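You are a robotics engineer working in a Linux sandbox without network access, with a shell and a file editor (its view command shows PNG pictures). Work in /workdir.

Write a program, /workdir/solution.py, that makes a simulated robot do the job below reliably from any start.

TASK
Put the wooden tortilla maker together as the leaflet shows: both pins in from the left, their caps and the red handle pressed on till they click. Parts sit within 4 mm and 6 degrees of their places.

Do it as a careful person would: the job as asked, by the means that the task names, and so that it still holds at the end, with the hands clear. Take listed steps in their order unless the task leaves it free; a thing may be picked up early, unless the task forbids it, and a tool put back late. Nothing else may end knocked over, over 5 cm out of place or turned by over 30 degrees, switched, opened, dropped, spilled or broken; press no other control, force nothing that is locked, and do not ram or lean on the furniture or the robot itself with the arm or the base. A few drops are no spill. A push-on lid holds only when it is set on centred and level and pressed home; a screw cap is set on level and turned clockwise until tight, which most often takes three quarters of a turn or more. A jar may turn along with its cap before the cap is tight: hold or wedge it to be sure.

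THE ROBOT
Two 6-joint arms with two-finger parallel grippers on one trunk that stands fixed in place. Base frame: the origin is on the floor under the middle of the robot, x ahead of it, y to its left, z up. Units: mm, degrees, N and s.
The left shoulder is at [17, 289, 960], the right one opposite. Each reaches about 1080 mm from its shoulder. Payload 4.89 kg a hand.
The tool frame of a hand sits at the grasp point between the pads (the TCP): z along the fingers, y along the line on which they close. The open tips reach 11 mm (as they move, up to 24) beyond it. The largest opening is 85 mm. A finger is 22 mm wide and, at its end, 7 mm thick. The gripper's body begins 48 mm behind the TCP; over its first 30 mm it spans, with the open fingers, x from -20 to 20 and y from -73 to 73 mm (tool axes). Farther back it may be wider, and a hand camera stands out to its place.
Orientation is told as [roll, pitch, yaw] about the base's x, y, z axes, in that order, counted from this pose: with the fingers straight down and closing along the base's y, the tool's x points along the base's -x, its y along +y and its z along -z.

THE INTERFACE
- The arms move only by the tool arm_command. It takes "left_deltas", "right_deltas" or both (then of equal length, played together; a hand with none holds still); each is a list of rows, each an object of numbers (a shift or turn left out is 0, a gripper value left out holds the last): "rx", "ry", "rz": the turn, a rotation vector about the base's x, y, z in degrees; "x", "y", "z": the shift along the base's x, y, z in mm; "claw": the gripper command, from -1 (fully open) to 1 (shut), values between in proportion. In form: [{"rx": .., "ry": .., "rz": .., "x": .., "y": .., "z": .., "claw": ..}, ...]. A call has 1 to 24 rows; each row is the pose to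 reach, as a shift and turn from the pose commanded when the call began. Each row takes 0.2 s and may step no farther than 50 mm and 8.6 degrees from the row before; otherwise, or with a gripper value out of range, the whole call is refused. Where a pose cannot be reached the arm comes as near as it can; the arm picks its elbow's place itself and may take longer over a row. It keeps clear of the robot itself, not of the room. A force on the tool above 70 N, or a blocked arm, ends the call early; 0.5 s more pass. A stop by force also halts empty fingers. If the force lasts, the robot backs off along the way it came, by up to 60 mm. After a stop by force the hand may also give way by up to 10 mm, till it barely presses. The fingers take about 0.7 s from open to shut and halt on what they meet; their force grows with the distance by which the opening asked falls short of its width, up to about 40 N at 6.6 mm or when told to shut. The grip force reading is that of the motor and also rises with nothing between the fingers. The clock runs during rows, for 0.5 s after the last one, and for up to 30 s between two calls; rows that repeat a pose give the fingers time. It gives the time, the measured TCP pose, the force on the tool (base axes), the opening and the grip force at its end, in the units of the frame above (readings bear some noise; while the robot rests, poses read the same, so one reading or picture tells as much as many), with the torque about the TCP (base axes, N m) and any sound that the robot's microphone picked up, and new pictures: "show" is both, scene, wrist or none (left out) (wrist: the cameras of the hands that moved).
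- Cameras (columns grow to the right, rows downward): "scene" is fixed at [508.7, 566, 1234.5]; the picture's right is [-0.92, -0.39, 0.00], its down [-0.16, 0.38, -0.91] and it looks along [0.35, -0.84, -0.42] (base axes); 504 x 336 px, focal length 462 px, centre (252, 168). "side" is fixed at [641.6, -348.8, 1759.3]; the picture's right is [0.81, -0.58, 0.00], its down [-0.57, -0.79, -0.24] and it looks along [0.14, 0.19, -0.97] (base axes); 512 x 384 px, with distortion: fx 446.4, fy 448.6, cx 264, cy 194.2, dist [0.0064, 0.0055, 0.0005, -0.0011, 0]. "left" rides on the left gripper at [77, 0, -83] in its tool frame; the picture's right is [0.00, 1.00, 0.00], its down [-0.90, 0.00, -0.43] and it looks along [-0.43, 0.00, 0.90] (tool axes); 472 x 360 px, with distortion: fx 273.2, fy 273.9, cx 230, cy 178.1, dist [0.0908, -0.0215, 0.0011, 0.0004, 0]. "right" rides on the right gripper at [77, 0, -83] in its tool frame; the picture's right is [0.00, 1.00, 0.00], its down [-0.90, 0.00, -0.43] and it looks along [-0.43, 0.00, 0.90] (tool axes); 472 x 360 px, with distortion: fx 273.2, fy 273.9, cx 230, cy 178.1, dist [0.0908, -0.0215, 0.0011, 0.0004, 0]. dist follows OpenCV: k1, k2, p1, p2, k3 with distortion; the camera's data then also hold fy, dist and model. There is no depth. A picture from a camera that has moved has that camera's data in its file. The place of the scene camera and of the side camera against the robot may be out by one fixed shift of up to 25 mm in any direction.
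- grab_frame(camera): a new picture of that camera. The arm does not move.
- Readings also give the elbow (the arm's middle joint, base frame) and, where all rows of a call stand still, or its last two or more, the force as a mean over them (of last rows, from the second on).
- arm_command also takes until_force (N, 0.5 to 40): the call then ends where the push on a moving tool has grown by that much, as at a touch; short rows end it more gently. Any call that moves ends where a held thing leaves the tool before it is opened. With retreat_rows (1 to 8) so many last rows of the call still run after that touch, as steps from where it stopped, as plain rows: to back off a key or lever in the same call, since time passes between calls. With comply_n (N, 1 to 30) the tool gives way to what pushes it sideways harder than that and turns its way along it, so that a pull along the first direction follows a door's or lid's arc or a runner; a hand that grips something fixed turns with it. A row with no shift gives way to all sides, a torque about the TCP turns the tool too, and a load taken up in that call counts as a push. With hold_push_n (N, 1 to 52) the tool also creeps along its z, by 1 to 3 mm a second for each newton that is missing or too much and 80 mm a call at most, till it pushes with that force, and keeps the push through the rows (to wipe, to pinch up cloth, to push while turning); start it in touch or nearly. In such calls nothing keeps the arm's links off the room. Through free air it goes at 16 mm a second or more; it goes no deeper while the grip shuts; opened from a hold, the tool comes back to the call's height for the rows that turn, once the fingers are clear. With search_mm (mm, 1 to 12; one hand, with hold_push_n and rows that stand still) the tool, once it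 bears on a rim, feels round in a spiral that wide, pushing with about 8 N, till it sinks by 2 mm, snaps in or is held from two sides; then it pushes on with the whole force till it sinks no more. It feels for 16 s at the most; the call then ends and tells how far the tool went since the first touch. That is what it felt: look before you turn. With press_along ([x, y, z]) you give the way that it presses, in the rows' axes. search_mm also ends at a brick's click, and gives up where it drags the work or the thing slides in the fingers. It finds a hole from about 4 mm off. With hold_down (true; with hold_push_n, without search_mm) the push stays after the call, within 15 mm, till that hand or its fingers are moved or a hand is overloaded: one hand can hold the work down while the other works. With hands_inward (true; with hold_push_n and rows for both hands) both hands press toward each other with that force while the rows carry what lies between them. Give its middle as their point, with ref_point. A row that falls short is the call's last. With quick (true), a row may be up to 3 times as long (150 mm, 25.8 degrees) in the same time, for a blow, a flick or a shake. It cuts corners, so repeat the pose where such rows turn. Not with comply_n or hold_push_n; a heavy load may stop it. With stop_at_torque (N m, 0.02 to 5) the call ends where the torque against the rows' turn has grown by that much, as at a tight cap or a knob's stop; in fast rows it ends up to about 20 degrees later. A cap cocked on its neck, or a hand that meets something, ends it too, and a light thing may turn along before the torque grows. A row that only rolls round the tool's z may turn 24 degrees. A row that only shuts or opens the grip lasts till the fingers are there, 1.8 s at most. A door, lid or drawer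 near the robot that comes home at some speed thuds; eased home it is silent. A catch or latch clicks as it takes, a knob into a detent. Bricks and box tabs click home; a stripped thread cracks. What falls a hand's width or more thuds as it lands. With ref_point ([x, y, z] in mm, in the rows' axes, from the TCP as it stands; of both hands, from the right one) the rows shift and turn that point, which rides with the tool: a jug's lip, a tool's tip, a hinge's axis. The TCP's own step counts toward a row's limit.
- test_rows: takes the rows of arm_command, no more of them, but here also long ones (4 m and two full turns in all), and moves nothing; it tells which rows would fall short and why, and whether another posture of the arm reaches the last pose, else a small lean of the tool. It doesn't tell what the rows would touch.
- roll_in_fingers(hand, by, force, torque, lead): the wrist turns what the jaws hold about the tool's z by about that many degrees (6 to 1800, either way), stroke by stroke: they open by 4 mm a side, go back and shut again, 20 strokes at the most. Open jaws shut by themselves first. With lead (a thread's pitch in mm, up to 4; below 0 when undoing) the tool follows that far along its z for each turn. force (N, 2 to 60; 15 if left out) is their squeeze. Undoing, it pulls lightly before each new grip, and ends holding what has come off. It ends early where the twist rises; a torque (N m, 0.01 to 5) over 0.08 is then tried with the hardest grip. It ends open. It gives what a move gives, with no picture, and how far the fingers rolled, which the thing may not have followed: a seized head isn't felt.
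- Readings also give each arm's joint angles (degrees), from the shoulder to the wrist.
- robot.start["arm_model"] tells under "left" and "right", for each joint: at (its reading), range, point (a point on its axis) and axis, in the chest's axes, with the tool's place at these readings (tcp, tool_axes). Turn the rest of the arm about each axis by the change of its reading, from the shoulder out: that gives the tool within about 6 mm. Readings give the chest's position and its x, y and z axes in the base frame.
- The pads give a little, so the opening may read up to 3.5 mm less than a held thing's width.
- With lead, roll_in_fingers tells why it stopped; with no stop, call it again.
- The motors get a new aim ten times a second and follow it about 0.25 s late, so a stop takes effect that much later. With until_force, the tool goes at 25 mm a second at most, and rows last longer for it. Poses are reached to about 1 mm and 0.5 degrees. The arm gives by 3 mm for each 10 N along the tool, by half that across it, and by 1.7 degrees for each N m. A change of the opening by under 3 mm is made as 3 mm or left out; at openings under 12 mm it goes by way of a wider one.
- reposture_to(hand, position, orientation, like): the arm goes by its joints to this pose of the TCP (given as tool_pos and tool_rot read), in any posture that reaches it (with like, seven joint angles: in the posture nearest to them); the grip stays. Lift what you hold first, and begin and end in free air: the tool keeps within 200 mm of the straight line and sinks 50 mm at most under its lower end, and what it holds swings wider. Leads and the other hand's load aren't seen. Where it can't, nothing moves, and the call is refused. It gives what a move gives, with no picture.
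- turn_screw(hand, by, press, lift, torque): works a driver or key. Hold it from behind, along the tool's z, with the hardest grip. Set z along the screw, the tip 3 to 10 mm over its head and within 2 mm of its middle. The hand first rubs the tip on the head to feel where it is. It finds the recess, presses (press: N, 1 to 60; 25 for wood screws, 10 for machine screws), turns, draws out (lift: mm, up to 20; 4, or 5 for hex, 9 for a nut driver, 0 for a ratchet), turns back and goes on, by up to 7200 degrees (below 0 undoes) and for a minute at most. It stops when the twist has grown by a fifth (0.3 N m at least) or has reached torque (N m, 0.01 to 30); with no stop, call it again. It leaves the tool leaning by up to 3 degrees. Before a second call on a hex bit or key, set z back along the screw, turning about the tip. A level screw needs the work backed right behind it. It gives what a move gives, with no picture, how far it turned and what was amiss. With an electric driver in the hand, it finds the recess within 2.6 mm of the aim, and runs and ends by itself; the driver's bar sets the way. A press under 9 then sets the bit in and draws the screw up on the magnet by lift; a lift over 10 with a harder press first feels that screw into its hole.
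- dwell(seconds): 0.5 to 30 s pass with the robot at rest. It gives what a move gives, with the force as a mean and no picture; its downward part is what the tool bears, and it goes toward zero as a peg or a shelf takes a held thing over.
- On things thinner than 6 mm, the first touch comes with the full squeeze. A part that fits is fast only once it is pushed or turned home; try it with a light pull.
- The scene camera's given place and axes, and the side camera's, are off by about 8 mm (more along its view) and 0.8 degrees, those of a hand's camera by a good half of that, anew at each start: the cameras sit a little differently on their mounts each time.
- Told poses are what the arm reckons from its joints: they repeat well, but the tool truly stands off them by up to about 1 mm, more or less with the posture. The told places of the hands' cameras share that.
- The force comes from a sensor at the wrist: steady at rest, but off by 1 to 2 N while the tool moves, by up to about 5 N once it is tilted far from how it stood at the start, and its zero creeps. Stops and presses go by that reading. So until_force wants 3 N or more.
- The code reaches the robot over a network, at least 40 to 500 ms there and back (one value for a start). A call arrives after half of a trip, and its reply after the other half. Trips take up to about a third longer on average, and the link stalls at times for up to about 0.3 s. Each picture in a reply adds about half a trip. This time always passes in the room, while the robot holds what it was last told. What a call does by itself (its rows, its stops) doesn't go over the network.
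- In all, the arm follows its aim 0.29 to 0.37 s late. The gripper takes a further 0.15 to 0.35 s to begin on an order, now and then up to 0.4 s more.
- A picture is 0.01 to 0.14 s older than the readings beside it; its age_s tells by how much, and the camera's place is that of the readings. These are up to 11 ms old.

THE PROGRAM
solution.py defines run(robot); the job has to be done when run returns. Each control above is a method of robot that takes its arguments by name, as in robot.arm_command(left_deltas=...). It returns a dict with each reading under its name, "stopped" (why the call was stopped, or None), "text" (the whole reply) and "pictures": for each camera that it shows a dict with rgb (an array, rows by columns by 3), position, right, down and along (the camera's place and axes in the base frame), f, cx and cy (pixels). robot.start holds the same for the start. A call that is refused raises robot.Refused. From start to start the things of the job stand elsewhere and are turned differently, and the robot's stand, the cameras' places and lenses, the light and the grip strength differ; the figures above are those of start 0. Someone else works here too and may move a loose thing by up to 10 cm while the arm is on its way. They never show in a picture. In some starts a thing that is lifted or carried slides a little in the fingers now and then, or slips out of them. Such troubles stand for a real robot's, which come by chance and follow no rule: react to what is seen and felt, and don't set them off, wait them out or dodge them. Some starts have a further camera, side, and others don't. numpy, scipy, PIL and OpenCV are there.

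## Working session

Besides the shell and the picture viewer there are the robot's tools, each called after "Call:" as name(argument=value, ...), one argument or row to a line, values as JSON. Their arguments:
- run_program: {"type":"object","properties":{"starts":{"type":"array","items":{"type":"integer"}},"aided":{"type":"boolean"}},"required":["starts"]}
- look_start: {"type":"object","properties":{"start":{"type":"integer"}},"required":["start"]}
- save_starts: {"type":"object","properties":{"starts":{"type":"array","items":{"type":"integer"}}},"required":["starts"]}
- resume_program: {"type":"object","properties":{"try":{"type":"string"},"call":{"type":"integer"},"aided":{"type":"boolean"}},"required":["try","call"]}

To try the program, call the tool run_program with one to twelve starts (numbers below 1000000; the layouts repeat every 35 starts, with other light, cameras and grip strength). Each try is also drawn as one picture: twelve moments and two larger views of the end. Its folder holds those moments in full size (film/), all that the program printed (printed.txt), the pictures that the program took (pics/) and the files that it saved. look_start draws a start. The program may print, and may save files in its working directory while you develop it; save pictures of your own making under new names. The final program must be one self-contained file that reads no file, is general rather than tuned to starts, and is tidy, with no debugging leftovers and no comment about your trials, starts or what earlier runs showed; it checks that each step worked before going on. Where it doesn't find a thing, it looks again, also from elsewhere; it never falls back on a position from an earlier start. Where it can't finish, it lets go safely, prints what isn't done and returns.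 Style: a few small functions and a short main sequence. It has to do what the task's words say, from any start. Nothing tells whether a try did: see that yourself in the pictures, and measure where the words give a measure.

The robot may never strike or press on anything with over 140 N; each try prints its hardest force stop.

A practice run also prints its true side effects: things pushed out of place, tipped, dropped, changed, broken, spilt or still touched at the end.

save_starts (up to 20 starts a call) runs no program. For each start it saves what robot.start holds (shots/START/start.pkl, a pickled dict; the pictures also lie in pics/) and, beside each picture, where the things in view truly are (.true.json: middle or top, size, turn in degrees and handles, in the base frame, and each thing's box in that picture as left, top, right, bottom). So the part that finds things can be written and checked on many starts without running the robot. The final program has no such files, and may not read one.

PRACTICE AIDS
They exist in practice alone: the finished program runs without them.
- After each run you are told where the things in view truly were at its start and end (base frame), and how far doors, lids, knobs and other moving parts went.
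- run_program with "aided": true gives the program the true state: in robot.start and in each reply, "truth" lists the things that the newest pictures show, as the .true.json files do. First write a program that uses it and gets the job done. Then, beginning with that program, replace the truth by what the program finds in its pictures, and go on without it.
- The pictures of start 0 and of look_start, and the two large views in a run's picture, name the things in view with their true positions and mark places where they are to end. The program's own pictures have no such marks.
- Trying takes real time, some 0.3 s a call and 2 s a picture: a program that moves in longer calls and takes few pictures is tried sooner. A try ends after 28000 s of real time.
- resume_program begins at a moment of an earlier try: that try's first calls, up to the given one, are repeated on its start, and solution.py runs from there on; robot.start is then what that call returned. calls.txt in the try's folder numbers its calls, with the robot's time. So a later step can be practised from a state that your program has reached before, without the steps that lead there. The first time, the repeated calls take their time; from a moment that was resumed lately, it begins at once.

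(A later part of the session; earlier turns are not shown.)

Call:
run_program(
  starts=[63,76,65,70,71,73,74,75,77,85],
  aided=true,
)

```text
start 63: the program ran to its end; ended at 873 s after 353 calls; force stops 0; side effects: none; picture: runs/030_start63/film.png
truly, at the start (base frame, mm): bottom board middle [945.0, -219.0, 788.0], turned -101.0 degrees; top board middle [957.0, -6.0, 757.0], turned -85.0 degrees; pressure block middle [774.0, 56.0, 751.0], turned 149.0 degrees; wooden lever middle [941.0, -377.0, 752.0], turned -93.0 degrees; long pin middle [760.0, -152.0, 747.0], turned 77.0 degrees; short pin middle [1033.0, -478.0, 747.0], turned 76.0 degrees; pin cap middle [735.0, -287.0, 749.0], turned 172.0 degrees; pin cap middle [861.0, -433.0, 749.0], turned 166.0 degrees; lever handle middle [766.0, -427.0, 754.0], turned -160.0 degrees; red tape gun middle [916.0, 214.0, 769.0], turned 10.0 degrees; brown carton right bottom flap middle [796.0, 405.0, 744.0], turned to -0.0 degrees (shut 90.0, open 0.0); brown carton back bottom flap middle [792.0, 442.0, 751.0], turned to 0.0 degrees (shut 90.0, open 0.0); brown carton right wall middle [882.0, 404.0, 744.0], turned to 2.0 degrees (shut 90.0, open 0.0); brown carton back wall middle [882.0, 442.0, 751.0], turned to 178.0 degrees (shut 90.0, open 0.0)
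truly, at the end (base frame, mm): bottom board middle [878.0, -60.0, 788.0], turned -91.0 degrees; top board middle [860.0, -60.0, 782.0], turned -91.0 degrees; pressure block middle [858.0, -61.0, 795.0], turned 89.0 degrees; wooden lever middle [873.0, -60.0, 819.0], turned -91.0 degrees; long pin middle [778.0, -57.0, 777.0], turned 179.0 degrees; short pin middle [973.0, -61.0, 819.0], turned -1.0 degrees; pin cap middle [776.0, -147.0, 777.0], turned -1.0 degrees; pin cap middle [972.0, -103.0, 819.0], turned 180.0 degrees; lever handle middle [756.0, -58.0, 819.0], turned -87.0 degrees; brown carton right bottom flap middle [796.0, 405.0, 744.0], turned to -0.0 degrees (shut 90.0, open 0.0); brown carton back bottom flap middle [792.0, 442.0, 751.0], turned to 0.0 degrees (shut 90.0, open 0.0)
truly, parts that move: brown carton right bottom flap turns from 90 (shut) to 0 (open) degrees: -0 at the start, -0 to -0 on the way, -0 at the end; brown carton back bottom flap turns from 90 (shut) to 0 (open) degrees: 0 at the start, 0 to 0 on the way, 0 at the end; brown carton right wall turns from 90 (shut) to 0 (open) degrees: 2 at the start, 2 to 2 on the way, 2 at the end; brown carton back wall turns from 90 (shut) to 0 (open) degrees: 178 at the start, 178 to 178 on the way, 178 at the end; brown carton right top flap turns from 90 (shut) to 0 (open) degrees: -0 at the start, -0 to -0 on the way, -0 at the end; brown carton back top flap turns from 90 (shut) to 0 (open) degrees: 0 at the start, 0 to 0 on the way, 0 at the end
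[102] the bottom board is no longer where it was 38
The tortilla maker is put together.

start 76: the program ran to its end; ended at 1206 s after 522 calls; force stops 0; side effects: none; picture: runs/030_start76/film.png
truly, at the start (base frame, mm): bottom board middle [893.0, -232.0, 788.0], turned -82.0 degrees; top board middle [964.0, -6.0, 757.0], turned -83.0 degrees; pressure block middle [813.0, -20.0, 751.0], turned 83.0 degrees; wooden lever middle [921.0, -363.0, 752.0], turned -92.0 degrees; long pin middle [733.0, -207.0, 747.0], turned 84.0 degrees; short pin middle [964.0, -488.0, 747.0], turned 79.0 degrees; pin cap middle [795.0, -408.0, 749.0], turned 171.0 degrees; pin cap middle [894.0, -408.0, 749.0], turned -176.0 degrees; lever handle middle [839.0, -522.0, 754.0], turned 146.0 degrees
truly, at the end (base frame, mm): bottom board middle [893.0, -232.0, 788.0], turned -82.0 degrees; top board middle [923.0, 75.0, 757.0], turned -91.0 degrees; pressure block middle [813.0, -20.0, 751.0], turned 83.0 degrees; wooden lever middle [921.0, -363.0, 752.0], turned -92.0 degrees; long pin middle [733.0, -207.0, 747.0], turned 84.0 degrees; short pin middle [964.0, -488.0, 747.0], turned 79.0 degrees; pin cap middle [795.0, -408.0, 749.0], turned 171.0 degrees; pin cap middle [894.0, -408.0, 749.0], turned -176.0 degrees; lever handle middle [839.0, -522.0, 754.0], turned 146.0 degrees
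truly, parts that move: brown carton right bottom flap turns from 90 (shut) to 0 (open) degrees: -0 at the start, -0 to -0 on the way, -0 at the end; brown carton back bottom flap turns from 90 (shut) to 0 (open) degrees: 0 at the start, 0 to 0 on the way, 0 at the end; brown carton right wall turns from 90 (shut) to 0 (open) degrees: 2 at the start, 2 to 2 on the way, 2 at the end; brown carton back wall turns from 90 (shut) to 0 (open) degrees: 178 at the start, 178 to 178 on the way, 178 at the end; brown carton right top flap turns from 90 (shut) to 0 (open) degrees: -0 at the start, -0 to -0 on the way, -0 at the end; brown carton back top flap turns from 90 (shut) to 0 (open) degrees: 0 at the start, 0 to 0 on the way, 0 at the end
[193] there is no way to take the top board to its place 81
[368] there is no way to take the top board to its place 162
[444] the fingers missed the top board 189
[526] the left arm has no free way 219
[672] the right arm was stopped on its way 277
[853] there is no way to take the top board to its place 357
[1023] there is no way to take the top board to its place 438
[1198] there is no way to take the top board to its place 519
Stopped because there is no way to take the top board to its place. Not done: the top board, the long pin, the long pin's cap, the block, bringing the fork within reach, the lever, the short pin, the short pin's cap, the handle.

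start 65: the program ran to its end; ended at 835 s after 334 calls; force stops 0; side effects: none; picture: runs/030_start65/film.png
truly, at the start (base frame, mm): bottom board middle [938.0, -272.0, 788.0], turned -73.0 degrees; top board middle [975.0, -35.0, 757.0], turned -99.0 degrees; pressure block middle [805.0, -56.0, 751.0], turned 177.0 degrees; wooden lever middle [869.0, -422.0, 752.0], turned -86.0 degrees; long pin middle [763.0, -265.0, 747.0], turned 91.0 degrees; short pin middle [982.0, -512.0, 747.0], turned 93.0 degrees; pin cap middle [754.0, -470.0, 749.0], turned -172.0 degrees; pin cap middle [840.0, -483.0, 749.0], turned 130.0 degrees; lever handle middle [879.0, -577.0, 754.0], turned -171.0 degrees
truly, at the end (base frame, mm): bottom board middle [833.0, -143.0, 788.0], turned -90.0 degrees; top board middle [815.0, -144.0, 782.0], turned -90.0 degrees; pressure block middle [812.0, -144.0, 795.0], turned 90.0 degrees; wooden lever middle [827.0, -144.0, 819.0], turned -90.0 degrees; long pin middle [732.0, -143.0, 777.0], turned 0.0 degrees; short pin middle [927.0, -141.0, 819.0], turned 0.0 degrees; pin cap middle [927.0, -183.0, 819.0], turned -178.0 degrees; pin cap middle [733.0, -233.0, 777.0], turned 0.0 degrees; lever handle middle [710.0, -145.0, 819.0], turned 79.0 degrees; brown carton back bottom flap middle [742.0, 393.0, 751.0], turned to 0.0 degrees (shut 90.0, open 0.0); brown carton right bottom flap middle [746.0, 355.0, 744.0], turned to -0.0 degrees (shut 90.0, open 0.0); brown carton back wall middle [832.0, 393.0, 751.0], turned to 178.0 degrees (shut 90.0, open 0.0); brown carton right wall middle [832.0, 355.0, 744.0], turned to 2.0 degrees (shut 90.0, open 0.0); brown carton left bottom flap middle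 [746.0, 585.0, 748.0], turned to 0.0 degrees (shut 90.0, open 0.0)
truly, parts that move: brown carton back bottom flap turns from 90 (shut) to 0 (open) degrees: 0 at the start, 0 to 0 on the way, 0 at the end; brown carton right bottom flap turns from 90 (shut) to 0 (open) degrees: -0 at the start, -0 to -0 on the way, -0 at the end; brown carton back wall turns from 90 (shut) to 0 (open) degrees: 178 at the start, 178 to 178 on the way, 178 at the end; brown carton right wall turns from 90 (shut) to 0 (open) degrees: 2 at the start, 2 to 2 on the way, 2 at the end; brown carton front bottom flap turns from 90 (shut) to 0 (open) degrees: 0 at the start, 0 to 0 on the way, 0 at the end; brown carton left bottom flap turns from 90 (shut) to 0 (open) degrees: 0 at the start, 0 to 0 on the way, 0 at the end; brown carton right top flap turns from 90 (shut) to 0 (open) degrees: -0 at the start, -0 to -0 on the way, -0 at the end; brown carton back top flap turns from 90 (shut) to 0 (open) degrees: 0 at the start, 0 to 0 on the way, 0 at the end
The tortilla maker is put together.

start 70: the program ran to its end; ended at 712 s after 292 calls; force stops 0; side effects: none; picture: runs/030_start70/film.png
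truly, at the start (base frame, mm): bottom board middle [907.0, -231.0, 788.0], turned -82.0 degrees; top board middle [945.0, 0.0, 757.0], turned -111.0 degrees; pressure block middle [751.0, 58.0, 751.0], turned -45.0 degrees; wooden lever middle [922.0, -361.0, 752.0], turned -90.0 degrees; long pin middle [727.0, -134.0, 747.0], turned 73.0 degrees; short pin middle [914.0, -451.0, 747.0], turned 87.0 degrees; pin cap middle [689.0, -284.0, 749.0], turned 159.0 degrees; pin cap middle [993.0, -467.0, 749.0], turned -175.0 degrees; lever handle middle [729.0, -420.0, 754.0], turned -163.0 degrees
truly, at the end (base frame, mm): bottom board middle [831.0, -142.0, 788.0], turned -90.0 degrees; top board middle [813.0, -143.0, 782.0], turned -90.0 degrees; pressure block middle [810.0, -143.0, 795.0], turned -90.0 degrees; wooden lever middle [825.0, -142.0, 819.0], turned -90.0 degrees; long pin middle [730.0, -142.0, 777.0], turned 0.0 degrees; short pin middle [925.0, -140.0, 819.0], turned 0.0 degrees; pin cap middle [731.0, -232.0, 777.0], turned 179.0 degrees; pin cap middle [925.0, -182.0, 819.0], turned -179.0 degrees; lever handle middle [708.0, -143.0, 819.0], turned -89.0 degrees; brown carton right bottom flap middle [746.0, 405.0, 744.0], turned to -0.0 degrees (shut 90.0, open 0.0); brown carton back bottom flap middle [742.0, 443.0, 751.0], turned to 0.0 degrees (shut 90.0, open 0.0); brown carton right wall middle [832.0, 405.0, 744.0], turned to 2.0 degrees (shut 90.0, open 0.0); brown carton back wall middle [832.0, 443.0, 751.0], turned to 178.0 degrees (shut 90.0, open 0.0)
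truly, parts that move: brown carton right bottom flap turns from 90 (shut) to 0 (open) degrees: -0 at the start, -0 to -0 on the way, -0 at the end; brown carton back bottom flap turns from 90 (shut) to 0 (open) degrees: 0 at the start, 0 to 0 on the way, 0 at the end; brown carton right wall turns from 90 (shut) to 0 (open) degrees: 2 at the start, 2 to 2 on the way, 2 at the end; brown carton back wall turns from 90 (shut) to 0 (open) degrees: 178 at the start, 178 to 178 on the way, 178 at the end; brown carton right top flap turns from 90 (shut) to 0 (open) degrees: -0 at the start, -0 to -0 on the way, -0 at the end; brown carton back top flap turns from 90 (shut) to 0 (open) degrees: 0 at the start, 0 to 0 on the way, 0 at the end
The tortilla maker is put together.

start 71: the program ran to its end; ended at 812 s after 273 calls; force stops 0; side effects: none; picture: runs/030_start71/film.png
truly, at the start (base frame, mm): bottom board middle [935.0, -229.0, 788.0], turned -86.0 degrees; top board middle [936.0, -1.0, 757.0], turned -173.0 degrees; pressure block middle [751.0, -33.0, 751.0], turned -12.0 degrees; wooden lever middle [908.0, -352.0, 752.0], turned -92.0 degrees; long pin middle [718.0, -200.0, 747.0], turned 103.0 degrees; short pin middle [936.0, -474.0, 747.0], turned 122.0 degrees; pin cap middle [689.0, -322.0, 749.0], turned -175.0 degrees; pin cap middle [853.0, -477.0, 749.0], turned -163.0 degrees; lever handle middle [746.0, -418.0, 754.0], turned -174.0 degrees; red tape gun middle [866.0, 214.0, 769.0], turned 10.0 degrees
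truly, at the end (base frame, mm): bottom board middle [935.0, -229.0, 788.0], turned -86.0 degrees; top board middle [935.0, -2.0, 757.0], turned -174.0 degrees; pressure block middle [751.0, -33.0, 751.0], turned -12.0 degrees; wooden lever middle [908.0, -352.0, 752.0], turned -92.0 degrees; long pin middle [718.0, -200.0, 747.0], turned 103.0 degrees; short pin middle [936.0, -474.0, 747.0], turned 122.0 degrees; pin cap middle [689.0, -322.0, 749.0], turned -175.0 degrees; pin cap middle [853.0, -477.0, 749.0], turned -163.0 degrees; lever handle middle [746.0, -418.0, 754.0], turned -174.0 degrees; brown carton right bottom flap middle [746.0, 405.0, 744.0], turned to -0.0 degrees (shut 90.0, open 0.0); brown carton back bottom flap middle [742.0, 442.0, 751.0], turned to 0.0 degrees (shut 90.0, open 0.0); brown carton right wall middle [832.0, 404.0, 744.0], turned to 2.0 degrees (shut 90.0, open 0.0); brown carton back wall middle [832.0, 442.0, 751.0], turned to 178.0 degrees (shut 90.0, open 0.0)
truly, parts that move: brown carton right bottom flap turns from 90 (shut) to 0 (open) degrees: -0 at the start, -0 to -0 on the way, -0 at the end; brown carton back bottom flap turns from 90 (shut) to 0 (open) degrees: 0 at the start, 0 to 0 on the way, 0 at the end; brown carton right wall turns from 90 (shut) to 0 (open) degrees: 2 at the start, 2 to 2 on the way, 2 at the end; brown carton back wall turns from 90 (shut) to 0 (open) degrees: 178 at the start, 178 to 178 on the way, 178 at the end; brown carton right top flap turns from 90 (shut) to 0 (open) degrees: -0 at the start, -0 to -0 on the way, -0 at the end; brown carton back top flap turns from 90 (shut) to 0 (open) degrees: 0 at the start, 0 to 0 on the way, 0 at the end
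[86] the right arm was stopped on its way 26
[190] the fingers missed the top board 61
[280] the right arm was stopped on its way 92
[391] the right arm was stopped on its way 129
[497] the fingers missed the top board 164
[585] the right arm was stopped on its way 195
[692] the right arm was stopped on its way 232
[800] the fingers missed the top board 268
Stopped because the fingers missed the top board. Not done: the top board, the long pin, the long pin's cap, the block, bringing the fork within reach, the lever, the short pin, the short pin's cap, the handle.

start 73: the program ran to its end; ended at 857 s after 332 calls; force stops 0; side effects: none; picture: runs/030_start73/film.png
truly, at the start (base frame, mm): bottom board middle [945.0, -212.0, 788.0], turned -101.0 degrees; top board middle [986.0, -5.0, 757.0], turned 89.0 degrees; pressure block middle [782.0, 6.0, 751.0], turned -102.0 degrees; wooden lever middle [891.0, -380.0, 752.0], turned -88.0 degrees; long pin middle [757.0, -188.0, 747.0], turned 103.0 degrees; short pin middle [1060.0, -391.0, 747.0], turned 51.0 degrees; pin cap middle [722.0, -337.0, 749.0], turned 162.0 degrees; pin cap middle [952.0, -483.0, 749.0], turned -179.0 degrees; lever handle middle [696.0, -427.0, 754.0], turned 159.0 degrees
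truly, at the end (base frame, mm): bottom board middle [832.0, -138.0, 788.0], turned -91.0 degrees; top board middle [814.0, -138.0, 782.0], turned -91.0 degrees; pressure block middle [811.0, -138.0, 795.0], turned 89.0 degrees; wooden lever middle [826.0, -138.0, 819.0], turned -91.0 degrees; long pin middle [731.0, -134.0, 777.0], turned -1.0 degrees; short pin middle [926.0, -139.0, 819.0], turned -2.0 degrees; pin cap middle [729.0, -224.0, 777.0], turned -1.0 degrees; pin cap middle [925.0, -181.0, 819.0], turned -2.0 degrees; lever handle middle [709.0, -135.0, 819.0], turned -57.0 degrees
truly, parts that move: brown carton right bottom flap turns from 90 (shut) to 0 (open) degrees: -0 at the start, -0 to -0 on the way, -0 at the end; brown carton back bottom flap turns from 90 (shut) to 0 (open) degrees: 0 at the start, 0 to 0 on the way, 0 at the end; brown carton right wall turns from 90 (shut) to 0 (open) degrees: 2 at the start, 2 to 2 on the way, 2 at the end; brown carton back wall turns from 90 (shut) to 0 (open) degrees: 178 at the start, 178 to 178 on the way, 178 at the end; brown carton right top flap turns from 90 (shut) to 0 (open) degrees: -0 at the start, -0 to -0 on the way, -0 at the end
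[125] the bottom board is no longer where it was 40
[153] the bottom board is no longer where it was 49
The tortilla maker is put together.

start 74: the program ran to its end; ended at 795 s after 336 calls; force stops 0; side effects: none; picture: runs/030_start74/film.png
truly, at the start (base frame, mm): bottom board middle [924.0, -231.0, 788.0], turned -98.0 degrees; top board middle [985.0, -3.0, 757.0], turned 165.0 degrees; pressure block middle [785.0, -43.0, 751.0], turned -162.0 degrees; wooden lever middle [949.0, -362.0, 752.0], turned -90.0 degrees; long pin middle [681.0, -107.0, 747.0], turned 90.0 degrees; short pin middle [942.0, -493.0, 747.0], turned 62.0 degrees; pin cap middle [728.0, -419.0, 749.0], turned -173.0 degrees; pin cap middle [793.0, -456.0, 749.0], turned 146.0 degrees; lever handle middle [872.0, -512.0, 754.0], turned 172.0 degrees
truly, at the end (base frame, mm): bottom board middle [833.0, -140.0, 788.0], turned -92.0 degrees; top board middle [815.0, -140.0, 782.0], turned -92.0 degrees; pressure block middle [812.0, -140.0, 795.0], turned 88.0 degrees; wooden lever middle [828.0, -140.0, 819.0], turned -91.0 degrees; long pin middle [733.0, -136.0, 777.0], turned -2.0 degrees; short pin middle [927.0, -141.0, 819.0], turned -2.0 degrees; pin cap middle [730.0, -226.0, 777.0], turned 178.0 degrees; pin cap middle [926.0, -183.0, 819.0], turned 179.0 degrees; lever handle middle [710.0, -137.0, 819.0], turned -90.0 degrees; brown carton right bottom flap middle [746.0, 405.0, 744.0], turned to -0.0 degrees (shut 90.0, open 0.0); brown carton back bottom flap middle [742.0, 442.0, 751.0], turned to 0.0 degrees (shut 90.0, open 0.0); brown carton right wall middle [832.0, 404.0, 744.0], turned to 2.0 degrees (shut 90.0, open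 0.0); brown carton back wall middle [832.0, 442.0, 751.0], turned to 178.0 degrees (shut 90.0, open 0.0)
truly, parts that move: brown carton right bottom flap turns from 90 (shut) to 0 (open) degrees: -0 at the start, -0 to -0 on the way, -0 at the end; brown carton back bottom flap turns from 90 (shut) to 0 (open) degrees: 0 at the start, 0 to 0 on the way, 0 at the end; brown carton right wall turns from 90 (shut) to 0 (open) degrees: 2 at the start, 2 to 2 on the way, 2 at the end; brown carton back wall turns from 90 (shut) to 0 (open) degrees: 178 at the start, 178 to 178 on the way, 178 at the end; brown carton right top flap turns from 90 (shut) to 0 (open) degrees: -0 at the start, -0 to -0 on the way, -0 at the end; brown carton back top flap turns from 90 (shut) to 0 (open) degrees: 0 at the start, 0 to 0 on the way, 0 at the end
[393] the lever does not sit right 161
The tortilla maker is put together.

start 75: the program ran to its end; ended at 720 s after 291 calls; force stops 0; side effects: none; picture: runs/030_start75/film.png
truly, at the start (base frame, mm): bottom board middle [819.0, -270.0, 788.0], turned -87.0 degrees; top board middle [902.0, -54.0, 757.0], turned -171.0 degrees; pressure block middle [708.0, -49.0, 751.0], turned 176.0 degrees; wooden lever middle [845.0, -387.0, 752.0], turned -90.0 degrees; long pin middle [662.0, -219.0, 747.0], turned 95.0 degrees; short pin middle [993.0, -496.0, 747.0], turned 70.0 degrees; pin cap middle [705.0, -399.0, 749.0], turned 179.0 degrees; pin cap middle [799.0, -466.0, 749.0], turned -176.0 degrees; lever handle middle [838.0, -582.0, 754.0], turned 155.0 degrees; red tape gun middle [816.0, 164.0, 769.0], turned 10.0 degrees
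truly, at the end (base frame, mm): bottom board middle [778.0, -243.0, 788.0], turned -91.0 degrees; top board middle [760.0, -243.0, 782.0], turned -91.0 degrees; pressure block middle [757.0, -243.0, 795.0], turned 89.0 degrees; wooden lever middle [772.0, -243.0, 819.0], turned -91.0 degrees; long pin middle [677.0, -240.0, 777.0], turned -1.0 degrees; short pin middle [872.0, -244.0, 819.0], turned -2.0 degrees; pin cap middle [675.0, -330.0, 777.0], turned 0.0 degrees; pin cap middle [871.0, -286.0, 819.0], turned 179.0 degrees; lever handle middle [655.0, -240.0, 819.0], turned -85.0 degrees; brown carton back bottom flap middle [692.0, 393.0, 751.0], turned to 0.0 degrees (shut 90.0, open 0.0); brown carton right bottom flap middle [696.0, 355.0, 744.0], turned to -0.0 degrees (shut 90.0, open 0.0); brown carton back wall middle [782.0, 393.0, 751.0], turned to 178.0 degrees (shut 90.0, open 0.0); brown carton right wall middle [782.0, 355.0, 744.0], turned to 2.0 degrees (shut 90.0, open 0.0); red tape gun middle [816.0, 164.0, 769.0], turned 10.0 degrees; brown carton right top flap middle [868.0, 355.0, 744.0], turned to -0.0 degrees (shut 90.0, open 0.0)
truly, parts that move: brown carton back bottom flap turns from 90 (shut) to 0 (open) degrees: 0 at the start, 0 to 0 on the way, 0 at the end; brown carton right bottom flap turns from 90 (shut) to 0 (open) degrees: -0 at the start, -0 to -0 on the way, -0 at the end; brown carton back wall turns from 90 (shut) to 0 (open) degrees: 178 at the start, 178 to 178 on the way, 178 at the end; brown carton right wall turns from 90 (shut) to 0 (open) degrees: 2 at the start, 2 to 2 on the way, 2 at the end; brown carton front bottom flap turns from 90 (shut) to 0 (open) degrees: 0 at the start, 0 to 0 on the way,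 0 at the end; brown carton right top flap turns from 90 (shut) to 0 (open) degrees: -0 at the start, -0 to -0 on the way, -0 at the end; brown carton left bottom flap turns from 90 (shut) to 0 (open) degrees: 0 at the start, 0 to 0 on the way, 0 at the end; brown carton back top flap turns from 90 (shut) to 0 (open) degrees: 0 at the start, 0 to 0 on the way, 0 at the end
The tortilla maker is put together.

start 77: the program ran to its end; ended at 734 s after 301 calls; force stops 0; side effects: none; picture: runs/030_start77/film.png
truly, at the start (base frame, mm): bottom board middle [893.0, -211.0, 788.0], turned -76.0 degrees; top board middle [1011.0, 8.0, 757.0], turned 180.0 degrees; pressure block middle [741.0, -5.0, 751.0], turned 32.0 degrees; wooden lever middle [931.0, -357.0, 752.0], turned -84.0 degrees; long pin middle [701.0, -179.0, 747.0], turned 82.0 degrees; short pin middle [961.0, -447.0, 747.0], turned 99.0 degrees; pin cap middle [689.0, -311.0, 749.0], turned 171.0 degrees; pin cap middle [764.0, -376.0, 749.0], turned -173.0 degrees; lever handle middle [797.0, -480.0, 754.0], turned 172.0 degrees
truly, at the end (base frame, mm): bottom board middle [831.0, -144.0, 788.0], turned -89.0 degrees; top board middle [813.0, -144.0, 782.0], turned -89.0 degrees; pressure block middle [811.0, -145.0, 795.0], turned -88.0 degrees; wooden lever middle [826.0, -145.0, 819.0], turned -89.0 degrees; long pin middle [731.0, -145.0, 777.0], turned -179.0 degrees; short pin middle [926.0, -141.0, 819.0], turned 1.0 degrees; pin cap middle [926.0, -183.0, 819.0], turned -179.0 degrees; pin cap middle [733.0, -235.0, 777.0], turned -179.0 degrees; lever handle middle [709.0, -147.0, 819.0], turned -88.0 degrees; brown carton right bottom flap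 middle [746.0, 405.0, 744.0], turned to -0.0 degrees (shut 90.0, open 0.0); brown carton back bottom flap middle [742.0, 443.0, 751.0], turned to 0.0 degrees (shut 90.0, open 0.0); brown carton right wall middle [832.0, 405.0, 744.0], turned to 2.0 degrees (shut 90.0, open 0.0); brown carton back wall middle [832.0, 443.0, 751.0], turned to 178.0 degrees (shut 90.0, open 0.0)
truly, parts that move: brown carton right bottom flap turns from 90 (shut) to 0 (open) degrees: -0 at the start, -0 to -0 on the way, -0 at the end; brown carton back bottom flap turns from 90 (shut) to 0 (open) degrees: 0 at the start, 0 to 0 on the way, 0 at the end; brown carton right wall turns from 90 (shut) to 0 (open) degrees: 2 at the start, 2 to 2 on the way, 2 at the end; brown carton back wall turns from 90 (shut) to 0 (open) degrees: 178 at the start, 178 to 178 on the way, 178 at the end; brown carton right top flap turns from 90 (shut) to 0 (open) degrees: -0 at the start, -0 to -0 on the way, -0 at the end; brown carton back top flap turns from 90 (shut) to 0 (open) degrees: 0 at the start, 0 to 0 on the way, 0 at the end
The tortilla maker is put together.

start 85: the program ran to its end; ended at 884 s after 348 calls; force stops 0; side effects: none; picture: runs/030_start85/film.png
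truly, at the start (base frame, mm): bottom board middle [906.0, -216.0, 788.0], turned 110.0 degrees; top board middle [929.0, 11.0, 757.0], turned -83.0 degrees; pressure block middle [724.0, 50.0, 751.0], turned 146.0 degrees; wooden lever middle [879.0, -376.0, 752.0], turned -87.0 degrees; long pin middle [726.0, -171.0, 747.0], turned 91.0 degrees; short pin middle [972.0, -456.0, 747.0], turned 118.0 degrees; pin cap middle [796.0, -460.0, 749.0], turned -167.0 degrees; pin cap middle [858.0, -480.0, 749.0], turned -175.0 degrees; lever handle middle [812.0, -519.0, 754.0], turned 170.0 degrees; red tape gun middle [866.0, 214.0, 769.0], turned 10.0 degrees; brown carton right bottom flap middle [746.0, 405.0, 744.0], turned to -0.0 degrees (shut 90.0, open 0.0)
truly, at the end (base frame, mm): bottom board middle [833.0, -139.0, 788.0], turned -91.0 degrees; top board middle [815.0, -138.0, 782.0], turned -91.0 degrees; pressure block middle [813.0, -139.0, 795.0], turned 89.0 degrees; wooden lever middle [828.0, -139.0, 819.0], turned -91.0 degrees; long pin middle [733.0, -135.0, 777.0], turned -1.0 degrees; short pin middle [928.0, -139.0, 819.0], turned -2.0 degrees; pin cap middle [731.0, -225.0, 777.0], turned -1.0 degrees; pin cap middle [927.0, -181.0, 819.0], turned 179.0 degrees; lever handle middle [711.0, -136.0, 819.0], turned 82.0 degrees; brown carton right bottom flap middle [746.0, 405.0, 744.0], turned to -0.0 degrees (shut 90.0, open 0.0); brown carton back bottom flap middle [742.0, 443.0, 751.0], turned to 0.0 degrees (shut 90.0, open 0.0); brown carton right wall middle [832.0, 405.0, 744.0], turned to 2.0 degrees (shut 90.0, open 0.0); brown carton back wall middle [832.0, 443.0, 751.0], turned to 178.0 degrees (shut 90.0, open 0.0)
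truly, parts that move: brown carton right bottom flap turns from 90 (shut) to 0 (open) degrees: -0 at the start, -0 to -0 on the way, -0 at the end; brown carton back bottom flap turns from 90 (shut) to 0 (open) degrees: 0 at the start, 0 to 0 on the way, 0 at the end; brown carton right wall turns from 90 (shut) to 0 (open) degrees: 2 at the start, 2 to 2 on the way, 2 at the end; brown carton back wall turns from 90 (shut) to 0 (open) degrees: 178 at the start, 178 to 178 on the way, 178 at the end; brown carton right top flap turns from 90 (shut) to 0 (open) degrees: -0 at the start, -0 to -0 on the way, -0 at the end; brown carton back top flap turns from 90 (shut) to 0 (open) degrees: 0 at the start, 0 to 0 on the way, 0 at the end
[74] the left arm was stopped on its way 25
The tortilla maker is put together.
```

```bash
cd /workdir && ls && wc -l src/*
```

```text
build.sh
dev.py
kin0.py
lg.sh
lib0.py
mk.sh
mock.py
mont.py
montp.py
pics
pt.sh
res.sh
runs
shots
sn.py
solution.py
src
start0
tmp
tr.py
zoom.py
  163 src/10_geom.py
   74 src/20_parts.py
  124 src/30_arm.py
  207 src/40_vision.py
  125 src/45_fit.py
  266 src/50_find.py
  229 src/60_plan.py
  128 src/70_job.py
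  502 src/80_steps.py
   55 src/90_main.py
   38 src/95_debug.py
 1911 total
```

```bash
cd /workdir && cut -c1-200 runs/030_start76/log.txt | head -150
```

```text
[0] CHECKPOINT 0 None
[36] found bottom board 0.59 (array([ 893., -231.]), 8)
[36] found top board 0.42 (array([882., -15.]), 7)
[36] found lever 0.65 (array([1021., -365.]), -2)
[36]   ways lever:0.99/0.76 tipped lever:0.85/0.71
[36] found handle 0.64 (array([ 839., -521.]), 58)
[36] found block 0.74 (array([813., -20.]), 173)
[36]   ways block:1.36/0.88 tipped block:0.48/0.42
[36] found cap 0.64 (array([ 794., -407.]), 94)
[36]   ways cap:0.86/0.69 tipped cap:0.48/0.48
[36] found cap 0.47 (array([ 893., -407.]), 106)
[36]   ways cap:0.75/0.62 tipped cap:0.48/0.48
[36] found long pin 0.58 (array([ 743., -128.]), -97)
[36] found short pin 0.49 (array([ 969., -455.]), -101)
[36] CHECKPOINT 1 18
[36] drag (854.2 32.5 740.0 | 0.0 0.0 6.8) top board
[36] plan top board right (78.7 0.0 40.6 | 0.0 -30.0 0.0) 85 [0. 0. 0.] [0. 0. 0.]
[70] hover top board 0.7 (-0.4 0.3 0.0 | 0.0 0.0 -0.1)
[77] gripped 68.0 [-0.1   0.04 -0.26] 42.1 (-0.4 0.0 -0.2 | 0.1 0.2 -0.0)
[84] dragged (0.3 0.0 -0.1 | -0.1 0.2 -0.1) [ 0.8  0.  -0.2] 68.0
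[89] slid 0.62 (0.5 -0.1 0.1 | 0.1 -0.2 -0.1)
[89] drag (869.9 58.5 740.0 | 0.0 0.0 6.6) top board
[89] plan top board left (79.7 0.0 40.1 | 0.0 -20.0 0.0) 85 [0. 0. 0.] [0. 0. 0.]
[105] hover top board 0.74 (1.3 -0.5 0.0 | 0.0 0.0 -0.0)
[112] gripped 68.0 [-0.18 -1.77  0.48] 41.4 (-0.4 0.2 -0.3 | 0.0 -0.0 0.1)
[115] dragged (-0.1 -0.1 0.1 | 0.0 -0.0 -0.1) [-1.5 -1.4  0.2] 68.0
[119] slid 0.75 (0.1 -0.0 -0.1 | 0.0 0.0 0.2)
[119] drag (854.9 32.3 740.0 | 0.0 0.0 6.7) top board
[119] plan top board left (79.7 0.0 40.1 | 0.0 -20.0 0.0) 85 [0. 0. 0.] [0. 0. 0.]
[123] hover top board 0.76 (0.2 0.2 0.0 | 0.0 0.0 -0.1)
[130] gripped 68.0 [-0.44 -1.43  0.06] 41.3 (-0.4 -0.5 -0.2 | 0.0 -0.0 0.1)
[133] dragged (-0.6 0.7 0.0 | 0.0 0.1 -0.2) [-0.8 -0.3  0.4] 68.0
[137] slid 0.76 (0.7 -1.7 -0.0 | -0.0 -0.1 0.5)
[137] drag (870.1 57.3 740.0 | 0.0 0.0 7.0) top board
[137] plan top board left (79.7 0.0 40.1 | 0.0 -20.0 0.0) 85 [0. 0. 0.] [0. 0. 0.]
[142] hover top board 0.76 (-0.1 -0.0 0.0 | 0.0 0.0 -0.0)
[149] gripped 68.0 [-0.75 -1.06  0.28] 41.2 (-0.0 0.6 -0.3 | 0.0 0.1 0.0)
[152] dragged (-0.5 0.4 -0.1 | 0.0 0.1 -0.1) [-0.6 -2.6  0.9] 68.0
[156] slid 0.76 (0.4 0.0 0.1 | -0.0 -0.1 0.0)
[156] drag (855.0 31.7 740.0 | 0.0 0.0 6.9) top board
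[156] plan top board left (79.7 0.0 40.1 | 0.0 -20.0 0.0) 85 [0. 0. 0.] [0. 0. 0.]
[160] hover top board 0.78 (-0.2 0.1 0.0 | 0.0 0.0 0.1)
[168] gripped 68.0 [-0.69 -1.37  0.03] 40.9 (0.4 0.4 -0.1 | 0.0 0.1 0.1)
[170] dragged (-0.3 0.1 0.2 | 0.0 0.1 -0.0) [ 0.2 -0.6  0.2] 68.0
[174] slid 0.76 (0.3 0.0 -0.2 | -0.0 -0.1 0.0)
[174] drag (870.0 57.8 740.0 | 0.0 0.0 6.9) top board
[174] plan top board left (79.7 0.0 40.1 | 0.0 -20.0 0.0) 85 [0. 0. 0.] [0. 0. 0.]
[179] hover top board 0.75 (-0.4 0.1 0.0 | 0.0 0.0 -0.0)
[186] gripped 68.0 [-0.59 -1.91  0.41] 41.3 (0.1 -0.1 -0.5 | 0.1 -0.4 -0.1)
[189] dragged (0.1 -0.1 -0.9 | -0.1 -0.3 0.0) [-0.7 -1.5  0.5] 68.0
[193] slid 0.75 (0.1 0.5 0.9 | 0.1 0.3 -0.0)
[193] TROUBLE there is no way to take the top board to its place 81
[193] CHECKPOINT t81 81
[235] found bottom board 0.58 (array([ 893., -231.]), 8)
[235] found top board 0.31 (array([869.,  58.]), 7)
[235] found lever 0.54 (array([1021., -365.]), -2)
[235]   ways lever:0.83/0.71 tipped lever:0.84/0.69
[235] found handle 0.67 (array([ 840., -521.]), 57)
[235] found block 0.73 (array([813., -20.]), 173)
[235]   ways block:1.36/0.89 tipped block:0.51/0.40
[235] found cap 0.61 (array([ 794., -407.]), 92)
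[235]   ways cap:0.78/0.65 tipped cap:0.46/0.46
[235] found cap 0.47 (array([ 893., -407.]), 105)
[235]   ways cap:0.75/0.56 tipped cap:0.51/0.51
[235] found long pin 0.54 (array([ 743., -128.]), -97)
[235] found short pin 0.46 (array([ 970., -457.]), -101)
[235] drag (854.3 32.4 740.0 | 0.0 0.0 6.9) top board
[235] plan top board left (79.7 0.0 40.1 | 0.0 -20.0 0.0) 85 [0. 0. 0.] [0. 0. 0.]
[259] hover top board 0.75 (0.6 -0.4 0.0 | 0.0 0.0 -0.1)
[266] gripped 68.0 [-0.19 -1.44  0.36] 41.0 (-0.1 0.4 -0.1 | 0.1 -0.1 0.0)
[268] dragged (-0.7 0.7 -0.3 | -0.1 0.0 -0.2) [-0.8 -0.3  0.1] 68.0
[273] slid 0.75 (0.9 -0.8 0.3 | 0.1 -0.0 0.5)
[273] drag (869.5 58.4 740.0 | 0.0 0.0 7.2) top board
[273] plan top board left (79.7 0.0 40.1 | 0.0 -20.0 0.0) 85 [0. 0. 0.] [0. 0. 0.]
[277] hover top board 0.74 (-0.4 -0.1 0.0 | 0.0 0.0 0.1)
[284] gripped 68.0 [-0.57 -1.16  0.12] 41.4 (0.2 0.4 -0.5 | 0.1 0.0 0.0)
[288] dragged (0.5 0.5 -0.6 | -0.1 0.0 -0.1) [-1.3 -1.4  0. ] 68.0
[293] slid 0.77 (-0.2 -0.3 0.6 | 0.1 -0.0 0.1)
[293] drag (854.7 32.7 740.0 | 0.0 0.0 7.3) top board
[293] plan top board left (79.7 0.0 40.1 | 0.0 -20.0 0.0) 85 [0. 0. 0.] [0. 0. 0.]
[298] hover top board 0.78 (-0.4 -0.1 0.0 | 0.0 0.0 0.0)
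[304] gripped 68.0 [-0.61 -1.36  0.12] 41.0 (0.1 -0.1 -0.3 | -0.2 -0.0 0.2)
[307] dragged (-0.8 0.1 -0.3 | 0.2 0.1 -0.1) [-1.6 -0.5  0.3] 68.0
[311] slid 0.68 (-0.5 -0.3 0.3 | -0.2 -0.1 0.3)
[311] drag (868.5 58.3 740.0 | 0.0 0.0 7.4) top board
[311] plan top board left (79.7 0.0 40.1 | 0.0 -20.0 0.0) 85 [0. 0. 0.] [0. 0. 0.]
[316] hover top board 0.75 (0.7 -0.1 0.0 | 0.0 0.0 -0.1)
[323] gripped 68.0 [-0.46 -1.77  0.15] 41.6 (-0.3 0.1 -0.1 | 0.2 0.0 0.1)
[326] dragged (-0.2 0.3 -0.4 | -0.1 0.1 -0.2) [-1.7 -2.5  0.1] 68.0
[330] slid 0.72 (-0.2 -0.1 0.4 | 0.1 -0.1 0.2)
[330] drag (868.1 28.3 740.0 | 0.0 0.0 7.5) top board
[330] plan top board left (79.7 0.0 40.1 | 0.0 -20.0 0.0) 85 [0. 0. 0.] [0. 0. 0.]
[335] hover top board 0.76 (0.0 0.2 0.0 | 0.0 0.0 -0.1)
[342] gripped 68.0 [-0.39 -1.22  0.3 ] 41.6 (0.1 -0.2 -0.2 | -0.0 0.1 -0.3)
[345] dragged (-0.7 -0.4 -0.2 | -0.0 0.1 0.3) [-1.  -0.2  0.4] 68.0
[349] slid 0.74 (0.7 1.0 0.2 | 0.0 -0.1 -0.6)
[349] drag (853.0 55.0 740.0 | 0.0 0.0 7.2) top board
[349] plan top board left (79.7 0.0 40.1 | 0.0 -20.0 0.0) 85 [0. 0. 0.] [0. 0. 0.]
[354] hover top board 0.76 (-0.8 -0.3 0.0 | 0.0 0.0 0.1)
[360] gripped 68.0 [-0.36 -0.75  0.18] 41.6 (-0.2 0.3 -0.4 | 0.1 0.2 0.0)
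[363] dragged (-0.9 -0.1 -0.3 | -0.1 0.2 0.0) [-0.9 -2.3 -0.8] 68.0
[368] slid 0.73 (1.4 0.5 0.3 | 0.1 -0.2 -0.0)
[368] TROUBLE there is no way to take the top board to its place 162
[368] CHECKPOINT t162 162
[412] found bottom board 0.52 (array([ 893., -231.]), 8)
[412] found top board 0.36 (array([853.,  56.]), 7)
[412] found lever 0.66 (array([1021., -365.]), -2)
[412]   ways lever:1.01/0.74 tipped lever:0.82/0.69
[412] found handle 0.68 (array([ 839., -521.]), 57)
[412] found block 0.77 (array([813., -20.]), 173)
[412]   ways block:1.34/0.90 tipped block:0.51/0.39
[412] found cap 0.64 (array([ 794., -407.]), 93)
[412]   ways cap:0.93/0.69 tipped cap:0.42/0.42
[412] found cap 0.46 (array([ 893., -408.]), -76)
[412]   ways cap:0.69/0.55 tipped cap:0.45/0.45
[412] found long pin 0.57 (array([ 743., -128.]), -97)
[412] found short pin 0.48 (array([ 970., -456.]), -102)
[412] drag (868.3 29.9 740.0 | 0.0 0.0 7.2) top board
[412] plan top board left (79.7 0.0 40.1 | -31.3 -0.0 177.3) 85 [0. 0. 0.] [0. 0. 0.]
[437] hover top board 0.75 (-0.2 0.3 0.0 | 0.0 0.0 0.0)
[444] gripped 0.0 [-1.1  -1.52  3.06] 31.8 (0.7 0.3 -2.8 | -0.1 0.5 -0.0)
[444] TROUBLE the fingers missed the top board 189
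[444] CHECKPOINT t189 189
[493] found bottom board 0.58 (array([ 893., -231.]), 8)
[493] found top board 0.29 (array([951.,  78.]), 1)
[493] found lever 0.65 (array([1021., -366.]), -2)
[493]   ways lever:0.97/0.75 tipped lever:0.84/0.70
[493] found handle 0.63 (array([ 839., -522.]), 58)
[493] found block 0.75 (array([812., -20.]), 173)
[493]   ways block:1.37/0.90 tipped block:0.50/0.44
[493] found cap 0.62 (array([ 794., -407.]), 93)
[493]   ways cap:0.86/0.67 tipped cap:0.47/0.47
[493] found cap 0.46 (array([ 893., -408.]), 106)
[493]   ways cap:0.71/0.60 tipped cap:0.48/0.48
[493] found long pin 0.57 (array([ 743., -128.]), -97)
[493] found short pin 0.49 (array([ 970., -457.]), -101)
[493] plan top board left (77.3 0.0 40.5 | 0.0 -40.0 0.0) 85 [0. 0. 0.] [0. 0. 0.]
[516] hover top board 0.8 (1.2 -0.3 0.0 | 0.0 0.0 -0.1)
[523] gripped 68.0 [-0.81 -1.68  0.97] 41.3 (-0.8 0.2 -0.3 | -0.0 -0.0 -0.1)
[526] TROUBLE the left arm has no free way 219
[526] CHECKPOINT t219 219
[527] vantage right 22.5 20 0 0
[533] vantage right 22.5 20 0 0
[537] seek (0.2 0.1 0.0 | 0.0 0.0 -0.1)
[552]   ! left ['stopped in row 12 (left hand): UF']
[552] lead (0.4 0.3 1.9 | -0.1 -0.1 -0.0) [-1.1 -1.1 -1.3] 68.0
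[594] found bottom board 0.58 (array([ 893., -231.]), 8)
[594] found top board 0.35 (array([877.,  49.]), 1)
[594] found lever 0.55 (array([1020., -365.]), -2)
[594]   ways lever:0.84/0.73 tipped lever:0.85/0.70
```

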